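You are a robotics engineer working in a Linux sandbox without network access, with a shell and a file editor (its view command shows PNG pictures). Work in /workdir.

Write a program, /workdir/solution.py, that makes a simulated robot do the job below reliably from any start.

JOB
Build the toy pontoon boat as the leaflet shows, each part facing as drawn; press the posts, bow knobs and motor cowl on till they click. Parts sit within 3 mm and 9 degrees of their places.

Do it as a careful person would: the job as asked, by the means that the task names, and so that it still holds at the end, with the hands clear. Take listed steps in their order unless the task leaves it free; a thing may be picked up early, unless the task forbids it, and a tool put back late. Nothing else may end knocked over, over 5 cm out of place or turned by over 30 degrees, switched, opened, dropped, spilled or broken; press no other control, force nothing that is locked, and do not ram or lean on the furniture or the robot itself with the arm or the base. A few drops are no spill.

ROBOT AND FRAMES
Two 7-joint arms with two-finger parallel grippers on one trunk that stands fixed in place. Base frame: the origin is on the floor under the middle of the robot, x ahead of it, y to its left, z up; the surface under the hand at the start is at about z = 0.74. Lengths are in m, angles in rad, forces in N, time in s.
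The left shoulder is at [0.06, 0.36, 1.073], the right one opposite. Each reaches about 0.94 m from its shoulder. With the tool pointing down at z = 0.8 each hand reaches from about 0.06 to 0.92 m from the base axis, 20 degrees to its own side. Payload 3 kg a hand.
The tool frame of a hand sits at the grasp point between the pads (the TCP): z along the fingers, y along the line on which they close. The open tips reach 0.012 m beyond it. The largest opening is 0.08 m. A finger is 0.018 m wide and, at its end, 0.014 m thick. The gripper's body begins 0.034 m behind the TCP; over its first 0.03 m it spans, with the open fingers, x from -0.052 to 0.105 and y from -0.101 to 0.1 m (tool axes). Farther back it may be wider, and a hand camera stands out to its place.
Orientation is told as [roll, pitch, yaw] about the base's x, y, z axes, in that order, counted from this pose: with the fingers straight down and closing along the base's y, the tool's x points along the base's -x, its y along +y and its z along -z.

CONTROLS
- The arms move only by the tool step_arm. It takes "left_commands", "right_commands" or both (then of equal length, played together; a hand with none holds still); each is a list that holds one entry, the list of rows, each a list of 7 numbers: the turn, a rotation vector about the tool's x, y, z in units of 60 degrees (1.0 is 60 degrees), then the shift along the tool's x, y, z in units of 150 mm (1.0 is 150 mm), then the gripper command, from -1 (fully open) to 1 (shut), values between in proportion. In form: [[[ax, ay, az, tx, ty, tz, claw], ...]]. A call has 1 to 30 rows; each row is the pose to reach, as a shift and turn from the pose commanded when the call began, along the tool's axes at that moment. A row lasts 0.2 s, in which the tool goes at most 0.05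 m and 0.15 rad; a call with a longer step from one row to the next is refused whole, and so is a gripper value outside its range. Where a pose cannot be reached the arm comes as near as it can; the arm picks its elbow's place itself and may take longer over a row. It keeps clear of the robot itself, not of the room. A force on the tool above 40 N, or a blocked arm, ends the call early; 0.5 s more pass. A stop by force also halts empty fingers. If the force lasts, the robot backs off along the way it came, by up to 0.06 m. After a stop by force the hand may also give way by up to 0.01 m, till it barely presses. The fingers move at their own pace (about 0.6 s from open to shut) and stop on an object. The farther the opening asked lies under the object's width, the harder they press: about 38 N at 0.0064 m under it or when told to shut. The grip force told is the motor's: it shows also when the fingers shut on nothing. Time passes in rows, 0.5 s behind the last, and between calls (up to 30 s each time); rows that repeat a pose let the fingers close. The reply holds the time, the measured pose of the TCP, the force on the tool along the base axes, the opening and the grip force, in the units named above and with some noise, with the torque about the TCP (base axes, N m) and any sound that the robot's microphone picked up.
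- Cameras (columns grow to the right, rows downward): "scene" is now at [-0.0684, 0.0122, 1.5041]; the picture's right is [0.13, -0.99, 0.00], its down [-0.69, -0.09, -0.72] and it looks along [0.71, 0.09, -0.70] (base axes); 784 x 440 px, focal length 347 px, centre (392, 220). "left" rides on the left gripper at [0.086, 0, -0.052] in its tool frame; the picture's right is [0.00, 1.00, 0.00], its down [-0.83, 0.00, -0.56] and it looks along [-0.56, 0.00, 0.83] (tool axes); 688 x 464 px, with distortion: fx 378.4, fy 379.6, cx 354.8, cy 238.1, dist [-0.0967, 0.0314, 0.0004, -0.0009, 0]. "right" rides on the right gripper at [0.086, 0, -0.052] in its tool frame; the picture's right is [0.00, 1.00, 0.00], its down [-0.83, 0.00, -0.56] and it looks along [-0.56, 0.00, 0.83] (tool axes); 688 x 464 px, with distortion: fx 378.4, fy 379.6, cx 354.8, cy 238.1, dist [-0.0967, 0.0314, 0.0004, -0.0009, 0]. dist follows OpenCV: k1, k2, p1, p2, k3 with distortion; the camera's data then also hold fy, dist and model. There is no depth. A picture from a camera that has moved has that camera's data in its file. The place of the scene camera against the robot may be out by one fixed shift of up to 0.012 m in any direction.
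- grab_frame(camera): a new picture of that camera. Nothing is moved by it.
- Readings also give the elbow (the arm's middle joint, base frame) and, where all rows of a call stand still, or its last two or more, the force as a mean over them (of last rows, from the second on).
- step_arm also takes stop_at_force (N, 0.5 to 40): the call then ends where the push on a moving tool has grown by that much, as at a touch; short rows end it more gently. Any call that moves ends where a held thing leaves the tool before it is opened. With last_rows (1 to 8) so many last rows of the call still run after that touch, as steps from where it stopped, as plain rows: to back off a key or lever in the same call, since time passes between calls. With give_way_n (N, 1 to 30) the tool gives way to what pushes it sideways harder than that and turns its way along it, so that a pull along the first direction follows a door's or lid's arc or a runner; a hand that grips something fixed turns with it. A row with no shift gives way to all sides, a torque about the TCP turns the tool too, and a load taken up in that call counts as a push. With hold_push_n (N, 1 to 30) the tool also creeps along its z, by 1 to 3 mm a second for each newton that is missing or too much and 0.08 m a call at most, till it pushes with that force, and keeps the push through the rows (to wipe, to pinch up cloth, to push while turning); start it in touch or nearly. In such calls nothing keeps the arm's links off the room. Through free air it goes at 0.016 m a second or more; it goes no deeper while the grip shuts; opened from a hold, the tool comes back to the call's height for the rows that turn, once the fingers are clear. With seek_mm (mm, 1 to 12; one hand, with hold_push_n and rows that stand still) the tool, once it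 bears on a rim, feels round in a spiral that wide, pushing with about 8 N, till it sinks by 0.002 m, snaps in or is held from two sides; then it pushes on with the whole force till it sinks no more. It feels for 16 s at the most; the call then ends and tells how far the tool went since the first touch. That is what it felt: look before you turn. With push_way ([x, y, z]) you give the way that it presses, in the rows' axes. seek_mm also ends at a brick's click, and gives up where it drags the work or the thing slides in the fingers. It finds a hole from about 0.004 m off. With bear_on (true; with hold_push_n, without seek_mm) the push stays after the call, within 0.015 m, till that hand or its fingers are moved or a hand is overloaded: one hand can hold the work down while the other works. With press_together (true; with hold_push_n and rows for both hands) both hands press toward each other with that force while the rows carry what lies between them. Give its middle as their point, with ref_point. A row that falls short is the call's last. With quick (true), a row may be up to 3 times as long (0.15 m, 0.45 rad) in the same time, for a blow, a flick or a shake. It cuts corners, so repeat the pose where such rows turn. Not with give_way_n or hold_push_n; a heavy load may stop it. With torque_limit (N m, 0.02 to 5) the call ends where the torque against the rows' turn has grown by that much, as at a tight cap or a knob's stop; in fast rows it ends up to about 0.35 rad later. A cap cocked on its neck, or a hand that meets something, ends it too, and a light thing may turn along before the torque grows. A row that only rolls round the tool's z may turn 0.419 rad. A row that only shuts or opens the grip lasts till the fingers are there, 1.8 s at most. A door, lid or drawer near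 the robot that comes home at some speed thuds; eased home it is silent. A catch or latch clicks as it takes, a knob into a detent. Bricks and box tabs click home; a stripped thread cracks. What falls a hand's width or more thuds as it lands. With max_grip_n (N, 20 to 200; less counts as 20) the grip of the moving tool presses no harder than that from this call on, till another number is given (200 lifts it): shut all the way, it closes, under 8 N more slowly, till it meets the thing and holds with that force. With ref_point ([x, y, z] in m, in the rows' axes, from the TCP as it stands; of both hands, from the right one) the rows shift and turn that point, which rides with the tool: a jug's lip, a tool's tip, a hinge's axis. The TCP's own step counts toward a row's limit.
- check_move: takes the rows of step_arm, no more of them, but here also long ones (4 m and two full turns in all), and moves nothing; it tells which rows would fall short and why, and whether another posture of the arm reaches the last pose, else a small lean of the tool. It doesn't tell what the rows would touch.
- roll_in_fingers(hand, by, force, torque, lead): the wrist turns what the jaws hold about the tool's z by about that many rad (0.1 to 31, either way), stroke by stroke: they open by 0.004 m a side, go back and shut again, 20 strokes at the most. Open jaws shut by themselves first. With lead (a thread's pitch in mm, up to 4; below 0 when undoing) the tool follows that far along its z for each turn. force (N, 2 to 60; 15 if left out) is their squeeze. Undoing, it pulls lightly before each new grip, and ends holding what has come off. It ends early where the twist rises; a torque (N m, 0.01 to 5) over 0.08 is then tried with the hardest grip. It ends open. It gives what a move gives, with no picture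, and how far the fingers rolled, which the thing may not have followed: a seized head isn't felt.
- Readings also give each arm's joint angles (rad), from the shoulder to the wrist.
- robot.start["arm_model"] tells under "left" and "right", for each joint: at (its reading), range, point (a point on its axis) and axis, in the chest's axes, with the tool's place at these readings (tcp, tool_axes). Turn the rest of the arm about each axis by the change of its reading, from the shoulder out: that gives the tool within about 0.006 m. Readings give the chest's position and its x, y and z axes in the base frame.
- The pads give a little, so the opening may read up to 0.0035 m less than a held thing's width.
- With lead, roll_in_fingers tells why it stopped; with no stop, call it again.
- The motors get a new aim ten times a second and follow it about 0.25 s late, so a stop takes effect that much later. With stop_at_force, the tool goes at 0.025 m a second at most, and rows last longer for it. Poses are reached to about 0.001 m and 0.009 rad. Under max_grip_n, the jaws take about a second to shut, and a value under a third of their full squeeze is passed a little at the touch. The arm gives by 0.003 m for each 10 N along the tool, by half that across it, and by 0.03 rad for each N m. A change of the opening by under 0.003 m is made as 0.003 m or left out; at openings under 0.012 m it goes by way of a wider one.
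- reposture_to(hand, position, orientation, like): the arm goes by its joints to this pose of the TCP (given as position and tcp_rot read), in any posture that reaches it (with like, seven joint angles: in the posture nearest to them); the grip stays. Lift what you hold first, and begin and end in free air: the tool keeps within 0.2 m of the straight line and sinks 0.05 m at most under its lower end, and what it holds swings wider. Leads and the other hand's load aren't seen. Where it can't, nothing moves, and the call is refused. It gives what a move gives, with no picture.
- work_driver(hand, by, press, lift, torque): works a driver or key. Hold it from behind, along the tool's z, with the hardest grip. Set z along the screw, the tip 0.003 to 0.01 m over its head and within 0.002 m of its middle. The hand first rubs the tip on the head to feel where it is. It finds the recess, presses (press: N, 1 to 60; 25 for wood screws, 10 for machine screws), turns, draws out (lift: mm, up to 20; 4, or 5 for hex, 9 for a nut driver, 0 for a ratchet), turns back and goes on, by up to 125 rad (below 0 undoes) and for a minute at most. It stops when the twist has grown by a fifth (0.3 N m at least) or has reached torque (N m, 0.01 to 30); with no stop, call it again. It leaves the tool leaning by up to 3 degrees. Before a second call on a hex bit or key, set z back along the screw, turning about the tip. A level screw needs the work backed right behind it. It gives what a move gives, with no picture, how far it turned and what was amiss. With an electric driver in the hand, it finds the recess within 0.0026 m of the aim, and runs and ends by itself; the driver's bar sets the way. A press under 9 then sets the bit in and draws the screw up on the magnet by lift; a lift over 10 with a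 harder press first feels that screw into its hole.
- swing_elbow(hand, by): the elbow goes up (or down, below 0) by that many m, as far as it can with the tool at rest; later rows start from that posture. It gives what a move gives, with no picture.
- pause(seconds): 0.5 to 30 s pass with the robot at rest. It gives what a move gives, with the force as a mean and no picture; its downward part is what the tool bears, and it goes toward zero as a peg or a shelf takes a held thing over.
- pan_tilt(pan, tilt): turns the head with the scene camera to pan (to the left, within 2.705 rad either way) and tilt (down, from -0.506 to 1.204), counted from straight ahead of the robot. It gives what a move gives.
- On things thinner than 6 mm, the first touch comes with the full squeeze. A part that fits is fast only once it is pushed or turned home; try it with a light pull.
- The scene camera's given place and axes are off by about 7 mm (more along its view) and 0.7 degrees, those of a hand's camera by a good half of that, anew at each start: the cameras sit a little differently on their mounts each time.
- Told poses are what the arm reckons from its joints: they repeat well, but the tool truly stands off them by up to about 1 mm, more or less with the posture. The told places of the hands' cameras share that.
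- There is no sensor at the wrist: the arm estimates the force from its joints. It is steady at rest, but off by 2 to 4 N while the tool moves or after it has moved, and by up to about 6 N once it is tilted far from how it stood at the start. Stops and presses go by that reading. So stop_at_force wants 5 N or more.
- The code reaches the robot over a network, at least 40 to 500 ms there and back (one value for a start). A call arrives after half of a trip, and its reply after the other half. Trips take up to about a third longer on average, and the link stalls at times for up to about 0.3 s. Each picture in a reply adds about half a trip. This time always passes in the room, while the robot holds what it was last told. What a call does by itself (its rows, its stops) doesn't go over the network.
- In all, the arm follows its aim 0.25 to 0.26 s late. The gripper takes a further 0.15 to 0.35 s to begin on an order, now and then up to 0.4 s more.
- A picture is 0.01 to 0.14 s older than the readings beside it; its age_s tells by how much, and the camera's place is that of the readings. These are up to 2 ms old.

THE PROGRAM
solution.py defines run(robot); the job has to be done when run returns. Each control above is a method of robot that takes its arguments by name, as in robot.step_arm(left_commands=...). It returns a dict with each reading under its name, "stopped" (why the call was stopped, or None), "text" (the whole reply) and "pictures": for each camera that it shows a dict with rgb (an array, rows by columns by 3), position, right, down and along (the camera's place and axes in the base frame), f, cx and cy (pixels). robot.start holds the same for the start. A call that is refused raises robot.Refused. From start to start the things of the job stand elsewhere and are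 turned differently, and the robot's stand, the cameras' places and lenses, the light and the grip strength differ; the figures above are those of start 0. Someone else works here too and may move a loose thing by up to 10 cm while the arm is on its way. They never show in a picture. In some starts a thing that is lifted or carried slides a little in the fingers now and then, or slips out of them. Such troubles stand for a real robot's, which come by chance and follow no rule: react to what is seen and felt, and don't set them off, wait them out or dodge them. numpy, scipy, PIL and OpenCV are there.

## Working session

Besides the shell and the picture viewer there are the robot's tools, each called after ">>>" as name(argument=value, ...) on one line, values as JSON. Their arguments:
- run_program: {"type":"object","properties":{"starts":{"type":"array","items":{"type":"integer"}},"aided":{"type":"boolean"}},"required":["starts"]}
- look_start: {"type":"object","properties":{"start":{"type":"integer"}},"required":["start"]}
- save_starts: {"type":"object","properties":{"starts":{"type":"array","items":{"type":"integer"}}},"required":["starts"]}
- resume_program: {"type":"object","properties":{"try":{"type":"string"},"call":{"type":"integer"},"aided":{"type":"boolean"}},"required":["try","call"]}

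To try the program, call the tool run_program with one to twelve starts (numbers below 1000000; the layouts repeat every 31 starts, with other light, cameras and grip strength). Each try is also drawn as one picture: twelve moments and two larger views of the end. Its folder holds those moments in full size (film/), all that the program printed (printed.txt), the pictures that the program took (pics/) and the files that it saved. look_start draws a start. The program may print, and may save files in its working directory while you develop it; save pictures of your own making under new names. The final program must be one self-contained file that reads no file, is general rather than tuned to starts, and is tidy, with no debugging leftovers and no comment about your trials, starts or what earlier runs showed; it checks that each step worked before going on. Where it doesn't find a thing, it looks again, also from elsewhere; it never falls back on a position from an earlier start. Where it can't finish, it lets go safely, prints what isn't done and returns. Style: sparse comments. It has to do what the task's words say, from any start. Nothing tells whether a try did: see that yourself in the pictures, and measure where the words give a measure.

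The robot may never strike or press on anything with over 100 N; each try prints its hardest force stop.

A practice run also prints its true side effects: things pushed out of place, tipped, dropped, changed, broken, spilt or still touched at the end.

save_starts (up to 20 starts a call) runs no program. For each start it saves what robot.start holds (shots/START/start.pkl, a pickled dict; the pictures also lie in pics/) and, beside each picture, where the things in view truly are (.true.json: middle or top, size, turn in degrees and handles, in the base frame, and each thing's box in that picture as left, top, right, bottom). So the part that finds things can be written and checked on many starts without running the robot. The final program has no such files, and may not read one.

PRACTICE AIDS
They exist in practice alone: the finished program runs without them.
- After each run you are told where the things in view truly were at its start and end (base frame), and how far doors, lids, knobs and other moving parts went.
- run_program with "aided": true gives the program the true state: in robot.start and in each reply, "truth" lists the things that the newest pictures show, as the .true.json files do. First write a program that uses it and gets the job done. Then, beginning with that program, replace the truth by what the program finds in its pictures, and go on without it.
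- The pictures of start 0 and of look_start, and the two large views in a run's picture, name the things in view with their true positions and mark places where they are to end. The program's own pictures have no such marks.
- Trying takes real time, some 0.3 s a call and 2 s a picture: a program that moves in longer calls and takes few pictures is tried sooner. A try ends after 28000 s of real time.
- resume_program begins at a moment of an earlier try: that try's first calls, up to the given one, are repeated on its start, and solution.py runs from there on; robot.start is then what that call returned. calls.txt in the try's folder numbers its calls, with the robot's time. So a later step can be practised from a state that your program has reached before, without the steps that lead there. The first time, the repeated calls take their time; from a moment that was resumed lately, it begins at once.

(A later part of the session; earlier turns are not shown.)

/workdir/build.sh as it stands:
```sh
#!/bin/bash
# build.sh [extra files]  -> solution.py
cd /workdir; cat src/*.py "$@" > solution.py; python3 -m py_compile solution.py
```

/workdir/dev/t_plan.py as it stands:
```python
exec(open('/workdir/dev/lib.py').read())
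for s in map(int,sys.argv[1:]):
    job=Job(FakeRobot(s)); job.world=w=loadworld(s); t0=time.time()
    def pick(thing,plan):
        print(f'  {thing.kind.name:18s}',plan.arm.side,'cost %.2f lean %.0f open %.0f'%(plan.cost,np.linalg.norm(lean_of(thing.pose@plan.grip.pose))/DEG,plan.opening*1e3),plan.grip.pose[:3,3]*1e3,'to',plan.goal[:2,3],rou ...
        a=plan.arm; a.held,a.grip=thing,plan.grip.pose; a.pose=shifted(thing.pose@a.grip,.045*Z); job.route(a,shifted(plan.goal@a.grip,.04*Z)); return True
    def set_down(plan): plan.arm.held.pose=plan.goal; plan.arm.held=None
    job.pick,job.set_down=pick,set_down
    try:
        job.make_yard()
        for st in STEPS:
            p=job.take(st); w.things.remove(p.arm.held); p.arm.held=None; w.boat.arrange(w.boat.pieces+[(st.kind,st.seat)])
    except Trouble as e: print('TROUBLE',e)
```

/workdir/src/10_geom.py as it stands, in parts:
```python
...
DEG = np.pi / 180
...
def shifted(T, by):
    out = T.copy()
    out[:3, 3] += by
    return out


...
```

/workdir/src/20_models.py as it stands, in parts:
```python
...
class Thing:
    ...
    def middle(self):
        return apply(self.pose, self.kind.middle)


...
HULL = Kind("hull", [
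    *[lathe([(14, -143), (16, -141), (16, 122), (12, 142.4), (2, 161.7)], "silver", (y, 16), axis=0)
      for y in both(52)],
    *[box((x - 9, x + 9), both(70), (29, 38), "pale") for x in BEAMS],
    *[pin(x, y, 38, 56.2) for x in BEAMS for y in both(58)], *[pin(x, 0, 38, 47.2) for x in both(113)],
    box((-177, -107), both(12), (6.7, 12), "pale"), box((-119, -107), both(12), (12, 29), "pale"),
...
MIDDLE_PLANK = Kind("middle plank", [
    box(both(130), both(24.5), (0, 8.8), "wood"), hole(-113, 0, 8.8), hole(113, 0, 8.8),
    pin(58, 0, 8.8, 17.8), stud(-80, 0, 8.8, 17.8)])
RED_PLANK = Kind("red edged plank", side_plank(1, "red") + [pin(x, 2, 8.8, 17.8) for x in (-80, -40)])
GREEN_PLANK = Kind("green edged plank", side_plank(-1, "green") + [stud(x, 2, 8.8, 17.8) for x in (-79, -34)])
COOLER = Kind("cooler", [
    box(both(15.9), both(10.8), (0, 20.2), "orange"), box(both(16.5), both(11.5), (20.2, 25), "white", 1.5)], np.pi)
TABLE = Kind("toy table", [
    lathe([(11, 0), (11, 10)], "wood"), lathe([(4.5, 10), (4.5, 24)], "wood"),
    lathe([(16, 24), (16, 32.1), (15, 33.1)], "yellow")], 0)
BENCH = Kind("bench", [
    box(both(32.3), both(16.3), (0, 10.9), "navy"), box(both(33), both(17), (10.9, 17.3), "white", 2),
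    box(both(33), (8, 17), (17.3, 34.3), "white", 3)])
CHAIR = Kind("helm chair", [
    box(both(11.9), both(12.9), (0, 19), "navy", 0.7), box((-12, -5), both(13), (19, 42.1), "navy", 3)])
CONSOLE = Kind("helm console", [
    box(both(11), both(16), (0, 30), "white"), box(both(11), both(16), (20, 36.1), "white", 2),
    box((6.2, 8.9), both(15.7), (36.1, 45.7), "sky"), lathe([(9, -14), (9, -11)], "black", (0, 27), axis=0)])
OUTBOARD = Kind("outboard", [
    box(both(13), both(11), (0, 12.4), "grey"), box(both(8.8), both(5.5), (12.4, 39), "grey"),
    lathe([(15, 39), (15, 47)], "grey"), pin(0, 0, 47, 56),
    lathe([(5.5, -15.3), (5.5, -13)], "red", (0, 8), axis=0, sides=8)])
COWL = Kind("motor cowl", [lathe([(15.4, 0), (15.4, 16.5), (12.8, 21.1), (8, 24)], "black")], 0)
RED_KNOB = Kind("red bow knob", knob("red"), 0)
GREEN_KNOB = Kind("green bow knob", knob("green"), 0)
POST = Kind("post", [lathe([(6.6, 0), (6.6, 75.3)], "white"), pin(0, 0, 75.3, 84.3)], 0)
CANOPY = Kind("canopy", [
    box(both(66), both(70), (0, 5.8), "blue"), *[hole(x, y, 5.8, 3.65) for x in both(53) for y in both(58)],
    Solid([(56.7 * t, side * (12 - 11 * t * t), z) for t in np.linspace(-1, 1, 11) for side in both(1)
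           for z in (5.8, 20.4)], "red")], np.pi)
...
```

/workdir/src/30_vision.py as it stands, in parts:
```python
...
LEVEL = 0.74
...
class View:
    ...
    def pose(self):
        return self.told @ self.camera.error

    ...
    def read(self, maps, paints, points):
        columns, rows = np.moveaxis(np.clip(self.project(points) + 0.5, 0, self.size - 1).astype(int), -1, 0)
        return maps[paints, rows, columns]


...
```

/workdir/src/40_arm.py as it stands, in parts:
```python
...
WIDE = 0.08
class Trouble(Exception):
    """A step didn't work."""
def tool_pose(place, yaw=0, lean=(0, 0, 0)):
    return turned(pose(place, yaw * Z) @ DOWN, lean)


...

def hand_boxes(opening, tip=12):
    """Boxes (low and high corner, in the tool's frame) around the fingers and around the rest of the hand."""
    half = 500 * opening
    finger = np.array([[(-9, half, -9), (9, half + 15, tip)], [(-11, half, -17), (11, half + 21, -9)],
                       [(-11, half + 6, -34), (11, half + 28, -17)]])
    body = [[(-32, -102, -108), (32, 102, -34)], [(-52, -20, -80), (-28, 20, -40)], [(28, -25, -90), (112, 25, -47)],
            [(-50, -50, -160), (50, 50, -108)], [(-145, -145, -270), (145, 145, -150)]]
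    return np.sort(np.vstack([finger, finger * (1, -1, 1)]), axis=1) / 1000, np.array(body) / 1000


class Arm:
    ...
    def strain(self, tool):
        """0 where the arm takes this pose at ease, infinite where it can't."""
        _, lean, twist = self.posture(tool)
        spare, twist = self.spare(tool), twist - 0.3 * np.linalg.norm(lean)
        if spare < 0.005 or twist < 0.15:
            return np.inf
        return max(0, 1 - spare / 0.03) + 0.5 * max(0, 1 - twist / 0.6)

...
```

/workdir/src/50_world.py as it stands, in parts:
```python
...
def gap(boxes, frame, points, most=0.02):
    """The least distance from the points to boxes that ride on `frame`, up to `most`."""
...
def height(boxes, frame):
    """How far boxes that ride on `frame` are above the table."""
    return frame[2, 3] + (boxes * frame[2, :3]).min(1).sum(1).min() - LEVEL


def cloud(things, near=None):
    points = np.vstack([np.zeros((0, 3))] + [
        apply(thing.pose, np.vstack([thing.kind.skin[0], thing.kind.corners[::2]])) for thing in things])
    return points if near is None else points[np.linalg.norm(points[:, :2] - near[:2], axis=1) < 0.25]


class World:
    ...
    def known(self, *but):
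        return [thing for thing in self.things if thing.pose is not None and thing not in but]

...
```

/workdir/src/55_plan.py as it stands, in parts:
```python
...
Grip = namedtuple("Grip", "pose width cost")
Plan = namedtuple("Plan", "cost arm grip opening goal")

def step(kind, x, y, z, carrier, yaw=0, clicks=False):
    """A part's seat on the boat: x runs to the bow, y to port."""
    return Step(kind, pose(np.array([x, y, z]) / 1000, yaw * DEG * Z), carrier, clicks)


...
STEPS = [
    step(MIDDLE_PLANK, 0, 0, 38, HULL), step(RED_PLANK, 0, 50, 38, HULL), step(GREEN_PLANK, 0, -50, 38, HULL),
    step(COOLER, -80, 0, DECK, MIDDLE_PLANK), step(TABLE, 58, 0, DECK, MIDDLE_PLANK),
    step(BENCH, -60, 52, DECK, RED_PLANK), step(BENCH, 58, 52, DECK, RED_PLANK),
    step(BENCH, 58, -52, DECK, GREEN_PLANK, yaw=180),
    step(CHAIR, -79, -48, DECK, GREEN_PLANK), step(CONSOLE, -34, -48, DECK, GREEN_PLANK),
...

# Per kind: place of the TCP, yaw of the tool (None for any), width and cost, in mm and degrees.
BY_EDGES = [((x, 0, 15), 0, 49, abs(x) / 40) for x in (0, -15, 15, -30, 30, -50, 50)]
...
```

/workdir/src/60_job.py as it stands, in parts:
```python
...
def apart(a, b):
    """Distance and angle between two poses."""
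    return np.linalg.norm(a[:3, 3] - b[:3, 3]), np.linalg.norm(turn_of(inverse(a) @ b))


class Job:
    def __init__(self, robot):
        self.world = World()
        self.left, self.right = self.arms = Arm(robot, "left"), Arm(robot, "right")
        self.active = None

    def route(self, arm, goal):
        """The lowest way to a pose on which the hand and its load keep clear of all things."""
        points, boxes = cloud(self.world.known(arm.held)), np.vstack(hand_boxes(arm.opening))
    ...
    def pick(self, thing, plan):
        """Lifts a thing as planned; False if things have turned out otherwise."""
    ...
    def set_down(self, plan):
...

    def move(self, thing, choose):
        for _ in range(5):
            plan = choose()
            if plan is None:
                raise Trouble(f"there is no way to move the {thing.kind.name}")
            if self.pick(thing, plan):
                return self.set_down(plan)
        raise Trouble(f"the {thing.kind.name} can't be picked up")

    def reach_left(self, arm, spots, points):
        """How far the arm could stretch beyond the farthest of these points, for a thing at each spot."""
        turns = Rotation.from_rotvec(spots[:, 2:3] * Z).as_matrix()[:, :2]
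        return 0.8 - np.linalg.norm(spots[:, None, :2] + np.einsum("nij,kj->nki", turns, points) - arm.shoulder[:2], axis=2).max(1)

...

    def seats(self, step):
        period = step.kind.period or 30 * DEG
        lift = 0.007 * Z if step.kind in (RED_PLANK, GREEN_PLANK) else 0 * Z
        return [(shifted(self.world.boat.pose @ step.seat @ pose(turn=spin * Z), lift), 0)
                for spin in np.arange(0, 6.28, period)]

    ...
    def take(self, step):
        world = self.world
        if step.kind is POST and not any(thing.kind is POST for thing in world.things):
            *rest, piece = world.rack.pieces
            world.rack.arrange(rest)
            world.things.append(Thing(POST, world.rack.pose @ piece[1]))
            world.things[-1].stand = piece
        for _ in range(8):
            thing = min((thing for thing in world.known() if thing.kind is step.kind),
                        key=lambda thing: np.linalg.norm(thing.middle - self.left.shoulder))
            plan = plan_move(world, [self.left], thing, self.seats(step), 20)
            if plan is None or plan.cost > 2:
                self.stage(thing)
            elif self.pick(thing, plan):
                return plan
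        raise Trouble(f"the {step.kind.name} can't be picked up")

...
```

```bash
cd /workdir && python3 - <<'EOF'
import re
p=open('src/55_plan.py').read()
head=p[:p.index('# Per kind: place of the TCP')]
head=head.replace('Plan = namedtuple("Plan", "cost arm grip opening goal")','Hold = namedtuple("Hold", "place yaw width cost slides rise", defaults=(0, (), 0))\nPlan = namedtuple("Plan", "cost arm grip opening goal")\nNO_PLAN = Plan(np.inf, None, None, None, None)')
tail='''# The TCP's place, the tool's yaw (None for any), the width there, and how far the hand may slide and rise.
BY_EDGES = [Hold((0, 0, 15), 0, 49, slides=(15, 30, 50))]
HOLDS = {
    HULL: [Hold((-7, 0, 38), 90, 18, slides=(12,))],
    MIDDLE_PLANK: BY_EDGES, RED_PLANK: BY_EDGES, GREEN_PLANK: BY_EDGES,
    COOLER: [Hold((0, 0, 19), 0, 23, 0, (9,), 6), Hold((0, 0, 19), 90, 33, 0.1, (6,), 6)],
    TABLE: [Hold((0, 0, 28), None, 32, rise=5)],
    BENCH: [Hold((0, 12.5, 31), 0, 9, 0, (15,)), Hold((0, 0, 16), 0, 34, 0.5), Hold((0, 0, 15), 90, 66, 0.8, (9,))],
    CHAIR: [Hold((-3, 0, 17), 0, 26), Hold((-8.5, 0, 35), 90, 7, 0.6, (6,))],
    CONSOLE: [Hold((0, 0, 25), 0, 32, 0, (5,), 6), Hold((-1.5, 0, 27), 90, 25, 1, (7,), 5)],
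    OUTBOARD: [Hold((0, 0, 43), None, 30, rise=5)],
    COWL: [Hold((0, 0, 14.5), None, 30.8, rise=4)],
    RED_KNOB: [Hold((0, 0, 14), None, 14.8, rise=3)], GREEN_KNOB: [Hold((0, 0, 14), None, 14.8, rise=3)],
    POST: [Hold((0, 0, 65), None, 13.2)],
    CANOPY: [Hold((0, 0, 20), 0, 24)]}


def grips(thing, most_lean):
    """The ways to hold an upright thing, as poses of the tool in its frame."""
    found = []
    for hold in HOLDS[thing.base]:
        yaws = np.arange(0, 360, 15) if hold.yaw is None else (hold.yaw, hold.yaw + 180)
        leans = np.arange(-most_lean, most_lean + 1, 10) * DEG
        slides = [0, *hold.slides, *np.negative(hold.slides)]
        for yaw, lean, slide, rise in itertools.product(yaws, leans, slides, {0, hold.rise}):
            dip = 12 * np.cos(lean) + 9 * abs(np.sin(lean)) - 12
            tool = tool_pose((hold.place + (dip + rise) * Z) / 1000, yaw * DEG) @ pose(slide / 1000 * X, lean * Y)
            cost = hold.cost + 2 * abs(lean) + abs(slide) / 1000 / thing.kind.radius * 3 + rise / 15
            found.append(Grip(tool, hold.width / 1000, cost))
    return found


def access(arm, thing, place, grip, points):
    """The cost of having the hand about a thing that stands at `place`, and the opening to use there."""
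    tool = place @ grip.pose
    cost = max(arm.strain(tool), arm.strain(shifted(tool, 0.09 * Z)))
    if cost == np.inf:
        return cost, None
    fingers, body = hand_boxes(grip.width, tip=8)
    ups = [shifted(tool, up * Z) for up in (0, 0.02, 0.045, 0.08)]
    room = min(height(body, tool), gap(body, grip.pose, thing.kind.corners), *(gap(body, up, points) for up in ups))
    if room < 0.004:
        return np.inf, None
    opening = min(WIDE, grip.width + np.clip(min(gap(fingers, up, points) for up in ups), 0.004, 0.016))
    slack = min((opening - grip.width) / 2, *(gap(hand_boxes(opening, tip=8)[0], up, points) for up in ups))
    if slack < 0.0015:
        return np.inf, None
    return cost + max(0, 1 - room / 0.015) + 3 * max(0, 1 - slack / 0.006) ** 2, opening


def ways_to_take(arms, thing, place, others, most_lean=50):
    """Plans, as yet without a goal, to pick up a thing that stands at `place`; the cheapest first."""
    points, ways = cloud(others, place[:3, 3]), []
    for arm, grip in itertools.product(arms, grips(thing, most_lean)):
        cost, opening = access(arm, thing, place, grip, points)
        if cost < np.inf:
            ways.append(Plan(grip.cost + cost, arm, grip, opening, None))
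    return sorted(ways, key=lambda way: way.cost)


def plan_move(ways, thing, goals, others, onward=lambda goal: 0):
    """The cheapest of the ways that leads to one of the goals. These come in the order of their own costs."""
    best = NO_PLAN
    for goal, extra in goals:
        if not ways or ways[0].cost + extra > best.cost - 0.05:
            break
        points, found = cloud(others, goal[:3, 3]), best
        for way in ways:
            if way.cost + extra < found.cost:
                cost = way.cost + extra + access(way.arm, thing, goal, way.grip, points)[0]
                if cost < found.cost - 0.05:
                    found = way._replace(cost=cost, goal=goal)
        if found is not best:
            best = min(best, found._replace(cost=found.cost + onward(goal)), key=lambda plan: plan.cost)
    return best
'''
open('src/55_plan.py','w').write(head+tail)

j=open('src/60_job.py').read()
a=j.index('    def move(self, thing, choose):'); b=j.index('    def seats(self, step):')
j=j[:a]+'''    def plan(self, arms, thing, goals, most_lean=50, **options):
        others = self.world.known(thing)
        return plan_move(ways_to_take(arms, thing, thing.pose, others, most_lean), thing, goals, others, **options)

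    def move(self, thing, choose):
        """Sets a thing down elsewhere; False if there is no way to."""
        for _ in range(5):
            plan = choose()
            if plan is NO_PLAN:
                return False
            if self.pick(thing, plan):
                self.set_down(plan)
                return True
        raise Trouble(f"the {thing.kind.name} can't be picked up")

    def make_yard(self):
        """Brings the hull to where the left arm reaches all of it, and parks the canopy out of its way."""
        world = self.world
        canopy = next(thing for thing in world.things if thing.kind is CANOPY)
        spots = world.spots(HULL, np.arange(0, 360, 5) * DEG, world.boat, canopy)
        reach = reach_left(self.left, spots, np.array([step.seat[:3, 3] for step in STEPS]))
        yards = choice(spots, 4 - 3 * np.minimum(spots[:, 3] / 0.04, reach / 0.025) - 5 * np.minimum(reach, 0.06), 0.01)
        world.things.append(Thing(HULL, yards[0][0]))
        spots = world.spots(CANOPY, np.arange(0, 360, 15) * DEG, canopy)
        world.things.pop()
        goals = choice(spots, 4 - 3 * np.minimum(np.minimum(spots[:, 3], 0.06) / 0.04, reach_left(self.left, spots) / 0.02))
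        self.move(canopy, lambda: self.plan([self.left], canopy, goals, 20))
        self.move(world.boat, lambda: self.plan([self.left], world.boat, yards, 30))

    def mounting(self, thing, place, step):
        """The plan to mount a thing that stands at `place`."""
        others = self.world.known(thing)
        return plan_move(ways_to_take([self.left], thing, place, others, 10), thing, self.seats(step), others)

    def stage(self, thing, step):
        """Puts a thing on a free spot from which it can be mounted, or does something that leads there."""
        def choose():
            spots = self.world.spots(thing.kind, np.arange(0, 360, 30) * DEG, thing)
            reach = np.minimum(reach_left(self.left, spots), reach_left(self.right, spots) + 0.05)
            goals = choice(spots, 6 - 3 * np.minimum(np.minimum(spots[:, 3], 0.09) / 0.05, reach / 0.02))
            plan = self.plan(self.arms, thing, goals, onward=lambda goal: self.mounting(thing, goal, step).cost)
            return plan if plan.cost < 9 else NO_PLAN
        if not self.move(thing, choose):
            self.set_aside(thing)

    def set_aside(self, thing, blocked=()):
        """Puts a thing, or else one that is in its way, on an open spot away from those that are blocked."""
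        def choose():
            spots = world.spots(thing.kind, np.arange(0, 360, 30) * DEG, thing)
            reach = np.maximum(*(reach_left(arm, spots) for arm in self.arms))
            costs = 6 - 3 * np.minimum(np.minimum(spots[:, 3], 0.09) / 0.05, reach / 0.03)
            costs += 5 * np.linalg.norm(spots[:, :2] - thing.middle[:2], axis=1)
            for other in blocked:
                costs += 50 * np.maximum(0, 0.2 - np.linalg.norm(spots[:, :2] - other.middle[:2], axis=1))
            return self.plan(self.arms, thing, choice(spots, costs))
        world = self.world
        if self.move(thing, choose):
            return
        fixed = [world.leaflet, world.rack, world.boat, *blocked]
        loose = [other for other in world.known(thing, *fixed) if np.linalg.norm(other.middle - thing.middle) < 0.3]
        clouds, options = [cloud([other]) for other in loose], []
        for way in ways_to_take(self.arms, thing, thing.pose, [other for other in fixed if other is not thing])[:40]:
            blockers = [other for other, points in zip(loose, clouds)
                        if access(way.arm, thing, thing.pose, way.grip, points)[0] == np.inf]
            if blockers:
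                options.append((way.cost + 2 * len(blockers), blockers))
        if not options:
            raise Trouble(f"there is no way to move the {thing.kind.name}")
        blockers = min(options, key=lambda option: option[0])[1]
        self.set_aside(min(blockers, key=lambda other: other.middle[0]), (*blocked, thing))

'''+j[b:]
j=j.replace('''            plan = plan_move(world, [self.left], thing, self.seats(step), 20)
            if plan is None or plan.cost > 2:
                self.stage(thing)''','''            plan = self.mounting(thing, thing.pose, step)
            if plan.cost > 3:
                self.stage(thing, step)''')
j=j.replace('''class Job:''','''def reach_left(arm, spots, points=np.zeros((1, 3))):
    """How far an upright hand could reach beyond the farthest of a thing's points, with the thing at each spot."""
    turns = Rotation.from_rotvec(spots[:, 2:3] * Z).as_matrix()[:, :2]
    places = spots[:, None, :2] + np.einsum("nij,kj->nki", turns, points)
    return 0.8 - np.linalg.norm(places - arm.shoulder[:2], axis=2).max(1)


def choice(spots, costs, step=0.025, count=100):
    """The cheapest spots that differ from each other, as poses with their costs."""
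    order = np.argsort(costs)
    _, firsts = np.unique(np.column_stack([spots[order, :2] // step, spots[order, 2]]), axis=0, return_index=True)
    return [(pose((*spots[i, :2], LEVEL), spots[i, 2] * Z), costs[i]) for i in order[np.sort(firsts)[:count]]]


class Job:''')
open('src/60_job.py','w').write(j)
EOF
time python3 dev/t_plan.py 0 3 6 9
```

```text
Still running in the background as job /tmp/bash_jobs.1000/03c8ac1b1675 (pid 2736).
```

```bash
cd /workdir; J=/tmp/bash_jobs.1000/03c8ac1b1675; cat $J/stdout $J/stderr; cat $J/rc; ps aux | grep t_plan | head
```

```text
  canopy             left cost 1.23 lean 0 open 40 [ 0.  0. 20.] to [0.6  0.75] -90 t1
  hull               left cost 1.37 lean 0 open 34 [ -7. -12.  38.] to [0.695 0.27 ] -5 t1
  middle plank       left cost 1.13 lean 0 open 65 [50.  0. 15.] to [0.695 0.27 ] -5 t1
  red edged plank    left cost 0.96 lean 0 open 65 [ 0.  0. 15.] to [0.699 0.32 ] -5 t2
  green edged plank  left cost 1.64 lean 0 open 65 [30.  0. 15.] to [0.691 0.22 ] -5 t2
  outboard           right cost 1.12 lean 0 open 46 [ 0.  0. 43.] to [ 0.69 -0.33] -120 t5
  cooler             right cost 1.97 lean 20 open 49 [ 0.     0.    21.354] to [ 0.55 -0.23] 180 t6
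  cooler             left cost 0.14 lean 0 open 49 [ 0.  0. 19.] to [0.615 0.277] 175 t7
  toy table          right cost 1.14 lean 0 open 48 [ 0.  0. 28.] to [ 0.55 -0.23] -120 t10
  toy table          left cost 0.00 lean 0 open 48 [ 0.  0. 28.] to [0.753 0.265] -5 t10
  bench              left cost 0.00 lean 0 open 25 [ 0.  12.5 31. ] to [0.64  0.327] -5 t11
  bench              right cost 2.25 lean 0 open 25 [ 0.  12.5 31. ] to [ 0.565 -0.22 ] 0 t12
  bench              left cost 0.00 lean 0 open 25 [ 0.  12.5 31. ] to [0.757 0.317] -5 t12
  bench              right cost 3.15 lean 10 open 80 [ 0.     0.    16.381] to [ 0.545 -0.24 ] 90 t13
  bench              left cost 0.00 lean 0 open 25 [ 0.  12.5 31. ] to [0.748 0.213] 175 t13
  helm chair         left cost 2.45 lean 10 open 23 [-8.5   -6.    36.381] to [0.612 0.229] -5 t13
  helm console       right cost 4.06 lean 40 open 41 [-1.5    0.    34.978] to [ 0.55 -0.23] 90 t15
  helm console       left cost 0.23 lean 0 open 48 [ 0.  0. 25.] to [0.657 0.225] -5 t15
  outboard           right cost 1.14 lean 0 open 46 [ 0.  0. 43.] to [ 0.55 -0.23] -30 t17
  outboard           left cost 0.00 lean 0 open 46 [ 0.  0. 43.] to [0.533 0.284] -5 t17
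  green bow knob     left cost 1.29 lean 0 open 31 [ 0.  0. 14.] to [0.803 0.202] -5 t22
  red bow knob       left cost 1.29 lean 0 open 31 [ 0.  0. 14.] to [0.813 0.318] -5 t28
  motor cowl         right cost 0.91 lean 0 open 47 [ 0.   0.  14.5] to [ 0.605 -0.125] 60 t197
  motor cowl         left cost 0.31 lean 0 open 47 [ 0.   0.  18.5] to [0.533 0.284] -5 t199
  post               left cost 0.04 lean 0 open 29 [ 0.  0. 65.] to [0.577 0.222] -5 t199
  post               left cost 0.04 lean 0 open 29 [ 0.  0. 65.] to [0.587 0.338] -5 t199
  post               left cost 0.04 lean 0 open 29 [ 0.  0. 65.] to [0.683 0.213] -5 t200
  post               left cost 0.29 lean 0 open 29 [ 0.  0. 65.] to [0.693 0.328] -5 t200
  canopy             left cost 0.00 lean 0 open 40 [ 0.  0. 20.] to [0.635 0.275] -5 t201
  canopy             left cost -0.01 lean 0 open 40 [ 0.  0. 20.] to [0.66  0.745] 90 t1
  hull               left cost 1.16 lean 0 open 34 [-7.  0. 38.] to [0.69  0.275] 0 t1
TROUBLE there is no way to move the green edged plank
  canopy             left cost 2.50 lean 0 open 40 [ 0.  0. 20.] to [0.58  0.645] 0 t1
  hull               left cost 1.38 lean 10 open 34 [-7.     0.    39.381] to [0.695 0.26 ] -5 t1
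  middle plank       left cost 1.13 lean 0 open 65 [50.  0. 15.] to [0.695 0.26 ] -5 t1
  red edged plank    left cost 1.23 lean 0 open 65 [ 0.  0. 15.] to [0.699 0.31 ] -5 t2
  green edged plank  left cost 0.96 lean 0 open 65 [ 0.  0. 15.] to [0.691 0.21 ] -5 t2
  cooler             right cost 1.31 lean 0 open 33 [ 0.  0. 25.] to [ 0.55  -0.125] 90 t8
  cooler             left cost 0.14 lean 0 open 49 [ 0.  0. 19.] to [0.615 0.267] -5 t8
  toy table          right cost 0.60 lean 0 open 48 [ 0.  0. 28.] to [ 0.55 -0.13] 30 t11
  toy table          left cost 0.00 lean 0 open 48 [ 0.  0. 28.] to [0.753 0.255] -5 t12
  bench              left cost 0.17 lean 0 open 25 [ 0.  12.5 31. ] to [0.64  0.317] -5 t12
  bench              right cost 1.21 lean 0 open 25 [ 0.  12.5 31. ] to [ 0.565 -0.12 ] 150 t14
  bench              left cost 0.00 lean 0 open 25 [ 0.  12.5 31. ] to [0.757 0.307] -5 t14
  bench              right cost 3.46 lean 30 open 80 [ 0.     0.    17.892] to [0.755 0.045] -60 t15
  bench              left cost 0.00 lean 0 open 25 [ 0.  12.5 31. ] to [0.748 0.203] 175 t16
  helm chair         right cost 1.80 lean 0 open 23 [-8.5  0.  35. ] to [ 0.555 -0.13 ] 60 t21
  helm chair         left cost 0.60 lean 0 open 23 [-8.5  0.  35. ] to [0.612 0.219] -5 t21
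  helm console       right cost 2.82 lean 20 open 41 [-1.5    0.    29.354] to [ 0.555 -0.13 ] 90 t32
  helm console       left cost 0.23 lean 0 open 48 [ 0.  0. 25.] to [0.657 0.215] -5 t33
  outboard           right cost 0.60 lean 0 open 46 [ 0.  0. 43.] to [ 0.56 -0.13] 120 t35
  outboard           left cost 0.00 lean 0 open 46 [ 0.  0. 43.] to [0.533 0.274] -5 t36
  green bow knob     left cost 2.47 lean 10 open 31 [ 0.     0.    18.381] to [0.803 0.192] -5 t37
  red bow knob       right cost 1.86 lean 0 open 31 [ 0.  0. 14.] to [ 0.61  -0.125] 0 t551
  red bow knob       left cost 1.26 lean 0 open 31 [ 0.  0. 14.] to [0.813 0.308] 25 t557
  motor cowl         left cost 0.65 lean 10 open 47 [ 0.     0.    19.881] to [0.533 0.274] -5 t558
  post               left cost 0.04 lean 0 open 29 [ 0.  0. 65.] to [0.577 0.212] -5 t559
  post               left cost 0.04 lean 0 open 29 [ 0.  0. 65.] to [0.587 0.328] -5 t559
  post               left cost 0.04 lean 0 open 29 [ 0.  0. 65.] to [0.683 0.203] -5 t560
  post               left cost 0.04 lean 0 open 29 [ 0.  0. 65.] to [0.693 0.318] -5 t560
  canopy             left cost 0.00 lean 0 open 40 [ 0.  0. 20.] to [0.635 0.265] -5 t561
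  canopy             left cost 3.22 lean 10 open 40 [ 0.     0.    21.381] to [0.75  0.745] 75 t1
  hull               left cost 1.54 lean 0 open 34 [ -7. -12.  38.] to [0.695 0.27 ] -5 t1
  middle plank       left cost 1.67 lean 10 open 62 [-50.      0.     16.381] to [0.695 0.27 ] -5 t2
  red edged plank    left cost 0.96 lean 0 open 65 [ 0.  0. 15.] to [0.699 0.32 ] -5 t2
  green edged plank  left cost 0.96 lean 0 open 65 [ 0.  0. 15.] to [0.691 0.22 ] -5 t2
  cooler             right cost 1.64 lean 20 open 49 [ 0.     0.    21.354] to [0.75 0.07] 90 t5
  cooler             left cost 0.14 lean 0 open 49 [ 0.  0. 19.] to [0.615 0.277] -5 t5
  toy table          left cost 0.35 lean 10 open 48 [ 0.     0.    29.381] to [0.753 0.265] -5 t6
  bench              left cost 0.00 lean 0 open 25 [ 0.  12.5 31. ] to [0.64  0.327] -5 t6
  bench              right cost 1.09 lean 0 open 25 [ 0.  12.5 31. ] to [ 0.73 -0.01] -90 t9
  bench              left cost 0.19 lean 0 open 25 [ 0.  12.5 31. ] to [0.757 0.317] -5 t9
  helm chair         right cost 2.18 lean 0 open 23 [-8.5  0.  35. ] to [ 0.805 -0.36 ] -90 t11
  bench              right cost 2.35 lean 20 open 80 [ 0.     0.    17.354] to [0.745 0.035] -90 t12
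  bench              left cost 0.00 lean 0 open 25 [ 0.  12.5 31. ] to [0.748 0.213] 175 t12
  helm chair         right cost 1.80 lean 0 open 23 [-8.5  0.  35. ] to [0.73 0.  ] 0 t22
  helm chair         left cost 0.60 lean 0 open 23 [-8.5  0.  35. ] to [0.612 0.229] -5 t22
  helm console       right cost 5.51 lean 40 open 41 [-1.5   -7.    34.978] to [0.755 0.045] -90 t24
  helm console       left cost 0.23 lean 0 open 48 [ 0.  0. 25.] to [0.657 0.225] -5 t25
  outboard           right cost 0.60 lean 0 open 46 [ 0.  0. 43.] to [ 0.73  -0.005] 150 t30
  outboard           left cost 0.00 lean 0 open 46 [ 0.  0. 43.] to [0.533 0.284] -5 t30
  green bow knob     right cost 1.86 lean 0 open 31 [ 0.  0. 14.] to [ 0.67  -0.095] -60 t650
  green bow knob     left cost 1.26 lean 0 open 31 [ 0.  0. 14.] to [0.803 0.202] 25 t656
  red bow knob       left cost 1.94 lean 0 open 31 [ 0.  0. 14.] to [0.813 0.318] -5 t657
  motor cowl         left cost 1.15 lean 10 open 47 [ 0.     0.    19.881] to [0.533 0.284] -5 t658
  post               left cost 0.04 lean 0 open 29 [ 0.  0. 65.] to [0.577 0.222] -5 t658
  post               left cost 0.04 lean 0 open 29 [ 0.  0. 65.] to [0.587 0.338] -5 t659
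  post               left cost 0.04 lean 0 open 29 [ 0.  0. 65.] to [0.683 0.213] -5 t659
  post               left cost 0.17 lean 0 open 29 [ 0.  0. 65.] to [0.693 0.328] -5 t660
  canopy             left cost 0.35 lean 10 open 40 [ 0.     0.    21.381] to [0.635 0.275] -5 t660

real	23m46.583s
user	23m37.320s
sys	0m0.733s
0
agent     2865  0.0  0.0   4320  2640 ?        S    15:15   0:00 grep t_plan
```

```bash
cd /workdir && python3 - <<'EOF'
p=open('src/55_plan.py').read()
p=p.replace('''    opening = min(WIDE, grip.width + np.clip(min(gap(fingers, up, points) for up in ups), 0.004, 0.016))
    slack = min((opening - grip.width) / 2, *(gap(hand_boxes(opening, tip=8)[0], up, points) for up in ups))
''','''    points = points[points[:, 2] > LEVEL + height(fingers, tool) - 0.0005]
    opening = min(WIDE, grip.width + np.clip(min(gap(fingers, up, points) for up in ups), 0.004, 0.016))
    slack = min((opening - grip.width) / 2, *(gap(hand_boxes(opening)[0], up, points) for up in ups))
''').replace('hand_boxes(grip.width, tip=8)','hand_boxes(grip.width)')
p=p.replace('''    best = NO_PLAN
    for goal''','''    best = NO_PLAN
    if not thing.kind.period:
        alike = itertools.groupby(sorted(ways, key=likeness_of), likeness_of)
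        ways = sorted((next(group) for _, group in alike), key=lambda way: way.cost)
    for goal''').replace('''def plan_move(''','''def likeness_of(way):
    """What tells ways of taking a round thing apart."""
    return way.arm.side, *way.grip.pose[2].round(4)


def plan_move(''')
p=p.replace('''BY_EDGES = [Hold((0, 0, 15), 0, 49, slides=(15, 30, 50))]''','''BY_EDGES = Hold((0, 0, 15), 0, 49, slides=(15, 30, 50))''')
p=p.replace('''    MIDDLE_PLANK: BY_EDGES, RED_PLANK: BY_EDGES, GREEN_PLANK: BY_EDGES,
''','''    MIDDLE_PLANK: [BY_EDGES, Hold((-80, 0, 22), 90, 7.8, 1.8)],
    RED_PLANK: [BY_EDGES, Hold((38, 2, 22), 90, 6, 2.2)],
    GREEN_PLANK: [BY_EDGES, Hold((-34, 2, 22), 90, 7.8, 1.8)],
''')
open('src/55_plan.py','w').write(p)
a=open('src/40_arm.py').read()
a=a.replace('def hand_boxes(opening, tip=12):','def hand_boxes(opening):').replace('half + 15, tip)','half + 15, 12)')
open('src/40_arm.py','w').write(a)
j=open('src/60_job.py').read()
j=j.replace('''        """The plan to mount a thing that stands at `place`."""
        others = self.world.known(thing)
        return plan_move(ways_to_take([self.left], thing, place, others, 10), thing, self.seats(step), others)
''','''        """The plan to mount a thing that stands at `place`; its cost leaves out what the seat asks in any case."""
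        others, seats = self.world.known(thing), self.seats(step)
        least = min((way.cost for way in ways_to_take([self.left], thing, seats[0][0], others, 0)), default=0)
        plan = plan_move(ways_to_take([self.left], thing, place, others, 10), thing, seats, others)
        return plan._replace(cost=max(0, plan.cost - least))
''').replace('if plan.cost > 3:','if plan.cost > 2.5:')
open('src/60_job.py','w').write(j)
EOF
(timeout 200 python3 dev/t_plan.py 0 > tmp/p0.txt 2>&1 &) ; timeout 200 python3 dev/t_plan.py 3; cat tmp/p0.txt | tail -32 | cut -c1-110
```

```text
  canopy             left cost -0.01 lean 0 open 40 [ 0.  0. 20.] to [0.66  0.745] 90 t1
  hull               left cost 1.16 lean 0 open 34 [-7.  0. 38.] to [0.69  0.275] 0 t2
  middle plank       left cost 1.80 lean 0 open 24 [-80.   0.  22.] to [0.69  0.275] 0 t2
  red edged plank    left cost 0.00 lean 0 open 65 [ 0.  0. 15.] to [0.69  0.325] 0 t2
  green edged plank  left cost 0.00 lean 0 open 65 [ 0.  0. 15.] to [0.69  0.225] 0 t3
  cooler             right cost 2.80 lean 20 open 49 [ 0.     0.    27.354] to [0.735 0.095] 0 t5
  cooler             left cost 0.00 lean 0 open 49 [ 0.  0. 19.] to [0.61  0.275] 0 t5
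  toy table          left cost 0.56 lean 10 open 48 [ 0.     0.    29.381] to [0.748 0.275] 0 t6
  bench              left cost 0.35 lean 10 open 25 [ 0.    12.5   32.381] to [0.63  0.327] 0 t6
  bench              right cost 0.83 lean 0 open 25 [ 0.  12.5 31. ] to [ 0.72  -0.015] -90 t8
  bench              left cost 0.00 lean 0 open 25 [ 0.  12.5 31. ] to [0.748 0.327] 0 t9
  bench              right cost 3.51 lean 20 open 80 [-0.    -9.    17.354] to [0.75 0.07] -60 t10
  bench              left cost 0.00 lean 0 open 25 [ 0.  12.5 31. ] to [0.748 0.223] 180 t10
  helm chair         right cost 1.20 lean 0 open 23 [-8.5  0.  35. ] to [0.72 0.02] 120 t12
  helm chair         left cost 0.00 lean 0 open 23 [-8.5  0.  35. ] to [0.611 0.227] 0 t12
  helm console       right cost 2.64 lean 20 open 41 [-1.5    0.    29.354] to [0.735 0.015] -60 t27
  helm console       left cost 0.11 lean 0 open 48 [ 0.  0. 25.] to [0.656 0.227] 0 t27
  outboard           left cost 1.35 lean 10 open 46 [ 0.     0.    44.381] to [0.527 0.275] 0 t28
  green bow knob     right cost 0.60 lean 0 open 31 [ 0.  0. 14.] to [0.715 0.04 ] 150 t30
  green bow knob     left cost 0.00 lean 0 open 31 [ 0.  0. 14.] to [0.803 0.217] 0 t32
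  red bow knob       left cost 0.03 lean 0 open 31 [ 0.  0. 14.] to [0.803 0.333] 0 t33
  motor cowl         right cost 0.60 lean 0 open 47 [ 0.   0.  14.5] to [ 0.57  -0.205] 120 t35
  motor cowl         left cost 0.00 lean 0 open 47 [ 0.   0.  14.5] to [0.527 0.275] 0 t35
  post               left cost 0.02 lean 0 open 29 [ 0.  0. 65.] to [0.577 0.217] 0 t35
  post               left cost 0.02 lean 0 open 29 [ 0.  0. 65.] to [0.577 0.333] 0 t36
  post               left cost 0.02 lean 0 open 29 [ 0.  0. 65.] to [0.683 0.217] 30 t36
  post               left cost 0.25 lean 0 open 29 [ 0.  0. 65.] to [0.683 0.333] 30 t37
  canopy             left cost 0.00 lean 0 open 40 [ 0.  0. 20.] to [0.63  0.275] 0 t37
  canopy             left cost 1.23 lean 0 open 40 [ 0.  0. 20.] to [0.6  0.75] -90 t1
  hull               left cost 1.37 lean 0 open 34 [ -7. -12.  38.] to [0.695 0.27 ] -5 t2
  middle plank       left cost 1.13 lean 0 open 65 [50.  0. 15.] to [0.695 0.27 ] -5 t2
  red edged plank    left cost 0.00 lean 0 open 65 [ 0.  0. 15.] to [0.699 0.32 ] -5 t2
  green edged plank  left cost 0.00 lean 0 open 65 [30.  0. 15.] to [0.691 0.22 ] -5 t3
  outboard           right cost 1.12 lean 0 open 46 [ 0.  0. 43.] to [ 0.69 -0.33] -120 t6
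  cooler             right cost 1.83 lean 20 open 49 [ 0.     0.    21.354] to [ 0.55 -0.23] 180 t7
  cooler             left cost 0.00 lean 0 open 49 [ 0.  0. 19.] to [0.615 0.277] 175 t8
  toy table          right cost 1.14 lean 0 open 48 [ 0.  0. 28.] to [ 0.55 -0.23] 0 t11
  toy table          left cost 0.00 lean 0 open 48 [ 0.  0. 28.] to [0.753 0.265] -5 t12
  bench              left cost 0.00 lean 0 open 25 [ 0.  12.5 31. ] to [0.64  0.327] -5 t12
  bench              right cost 2.25 lean 0 open 25 [ 0.  12.5 31. ] to [ 0.565 -0.22 ] 0 t14
  bench              left cost 0.00 lean 0 open 25 [ 0.  12.5 31. ] to [0.757 0.317] -5 t14
  bench              right cost 3.15 lean 10 open 80 [ 0.     0.    16.381] to [ 0.545 -0.24 ] 90 t15
  bench              left cost 0.00 lean 0 open 25 [ 0.  12.5 31. ] to [0.748 0.213] 175 t15
  helm chair         left cost 1.85 lean 10 open 23 [-8.5   -6.    36.381] to [0.612 0.229] -5 t16
  helm console       right cost 3.95 lean 40 open 41 [-1.5    0.    34.978] to [ 0.55 -0.23] 90 t17
  helm console       left cost 0.11 lean 0 open 48 [ 0.  0. 25.] to [0.657 0.225] -5 t18
  outboard           right cost 1.14 lean 0 open 46 [ 0.  0. 43.] to [ 0.55 -0.23] -30 t20
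  outboard           left cost 0.00 lean 0 open 46 [ 0.  0. 43.] to [0.533 0.284] -5 t20
  green bow knob     left cost 0.03 lean 0 open 31 [ 0.  0. 14.] to [0.803 0.202] -5 t21
  red bow knob       left cost 0.03 lean 0 open 31 [ 0.  0. 14.] to [0.813 0.318] -5 t22
  motor cowl         right cost 0.62 lean 0 open 47 [ 0.   0.  14.5] to [ 0.555 -0.22 ] 60 t24
  motor cowl         left cost 0.02 lean 0 open 47 [ 0.   0.  14.5] to [0.533 0.284] 85 t24
  post               left cost 0.02 lean 0 open 29 [ 0.  0. 65.] to [0.577 0.222] -5 t25
  post               left cost 0.02 lean 0 open 29 [ 0.  0. 65.] to [0.587 0.338] -5 t25
  post               left cost 0.02 lean 0 open 29 [ 0.  0. 65.] to [0.683 0.213] -5 t26
  post               left cost 0.27 lean 0 open 29 [ 0.  0. 65.] to [0.693 0.328] -5 t26
  canopy             left cost 0.00 lean 0 open 40 [ 0.  0. 20.] to [0.635 0.275] -5 t27
```

```bash
cd /workdir && ./build.sh dev/hooks.py && echo built
```

```text
built
```

>>> run_program(starts=[0])

```text
start 0: the program ran to its end; ended at 184 s after 86 calls; force stops 0; side effects: none; picture: runs/011_start0/film.png
truly, at the start (base frame, m): boat hull middle [0.82, 0.175, 0.768], turned -95.0 degrees; middle plank middle [0.706, 0.401, 0.749], turned -4.0 degrees; red edged plank middle [0.765, 0.621, 0.749], turned 7.0 degrees; green edged plank middle [0.731, 0.481, 0.749], turned 2.0 degrees; toy bench middle [0.652, -0.12, 0.757], turned -54.0 degrees; toy bench middle [0.773, -0.064, 0.757], turned -87.0 degrees; toy bench middle [0.832, -0.127, 0.757], turned -89.0 degrees; helm console middle [0.887, -0.141, 0.763], turned -104.0 degrees; helm chair middle [0.719, -0.125, 0.761], turned -59.0 degrees; toy table middle [0.675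, -0.205, 0.756], turned -92.0 degrees; toy cooler middle [0.87, -0.242, 0.752], turned -52.0 degrees; toy outboard middle [0.78, -0.279, 0.768], turned -99.0 degrees; boat canopy middle [0.646, 0.255, 0.75], turned 8.0 degrees; motor cowl middle [0.791, -0.219, 0.752], turned -56.0 degrees; red bow knob middle [0.573, -0.129, 0.748], turned -122.0 degrees; green bow knob middle [0.558, -0.07, 0.748], turned -73.0 degrees
truly, at the end (base frame, m): boat hull middle [0.68, 0.264, 0.768], turned -6.0 degrees; middle plank middle [0.689, 0.263, 0.787], turned -6.0 degrees; red edged plank middle [0.765, 0.621, 0.749], turned 7.0 degrees; green edged plank middle [0.731, 0.481, 0.749], turned 2.0 degrees; toy bench middle [0.652, -0.12, 0.757], turned -54.0 degrees; toy bench middle [0.773, -0.064, 0.757], turned -87.0 degrees; toy bench middle [0.832, -0.127, 0.757], turned -89.0 degrees; helm console middle [0.887, -0.141, 0.763], turned -104.0 degrees; helm chair middle [0.719, -0.125, 0.761], turned -59.0 degrees; toy table middle [0.675, -0.205, 0.756], turned -92.0 degrees; toy cooler middle [0.87, -0.242, 0.752], turned -52.0 degrees; toy outboard middle [0.78, -0.279, 0.768], turned -99.0 degrees; boat canopy middle [0.6, 0.749, 0.75], turned 89.0 degrees; motor cowl middle [0.791, -0.219, 0.752], turned -56.0 degrees; red bow knob middle [0.573, -0.129, 0.748], turned -122.0 degrees; green bow knob middle [0.558, -0.07, 0.748], turned -73.0 degrees
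step 0 middle plank call 66
   down to -0.5 [ 0.4  0.9 10.2] None []
not done: the boat is not in sight
```

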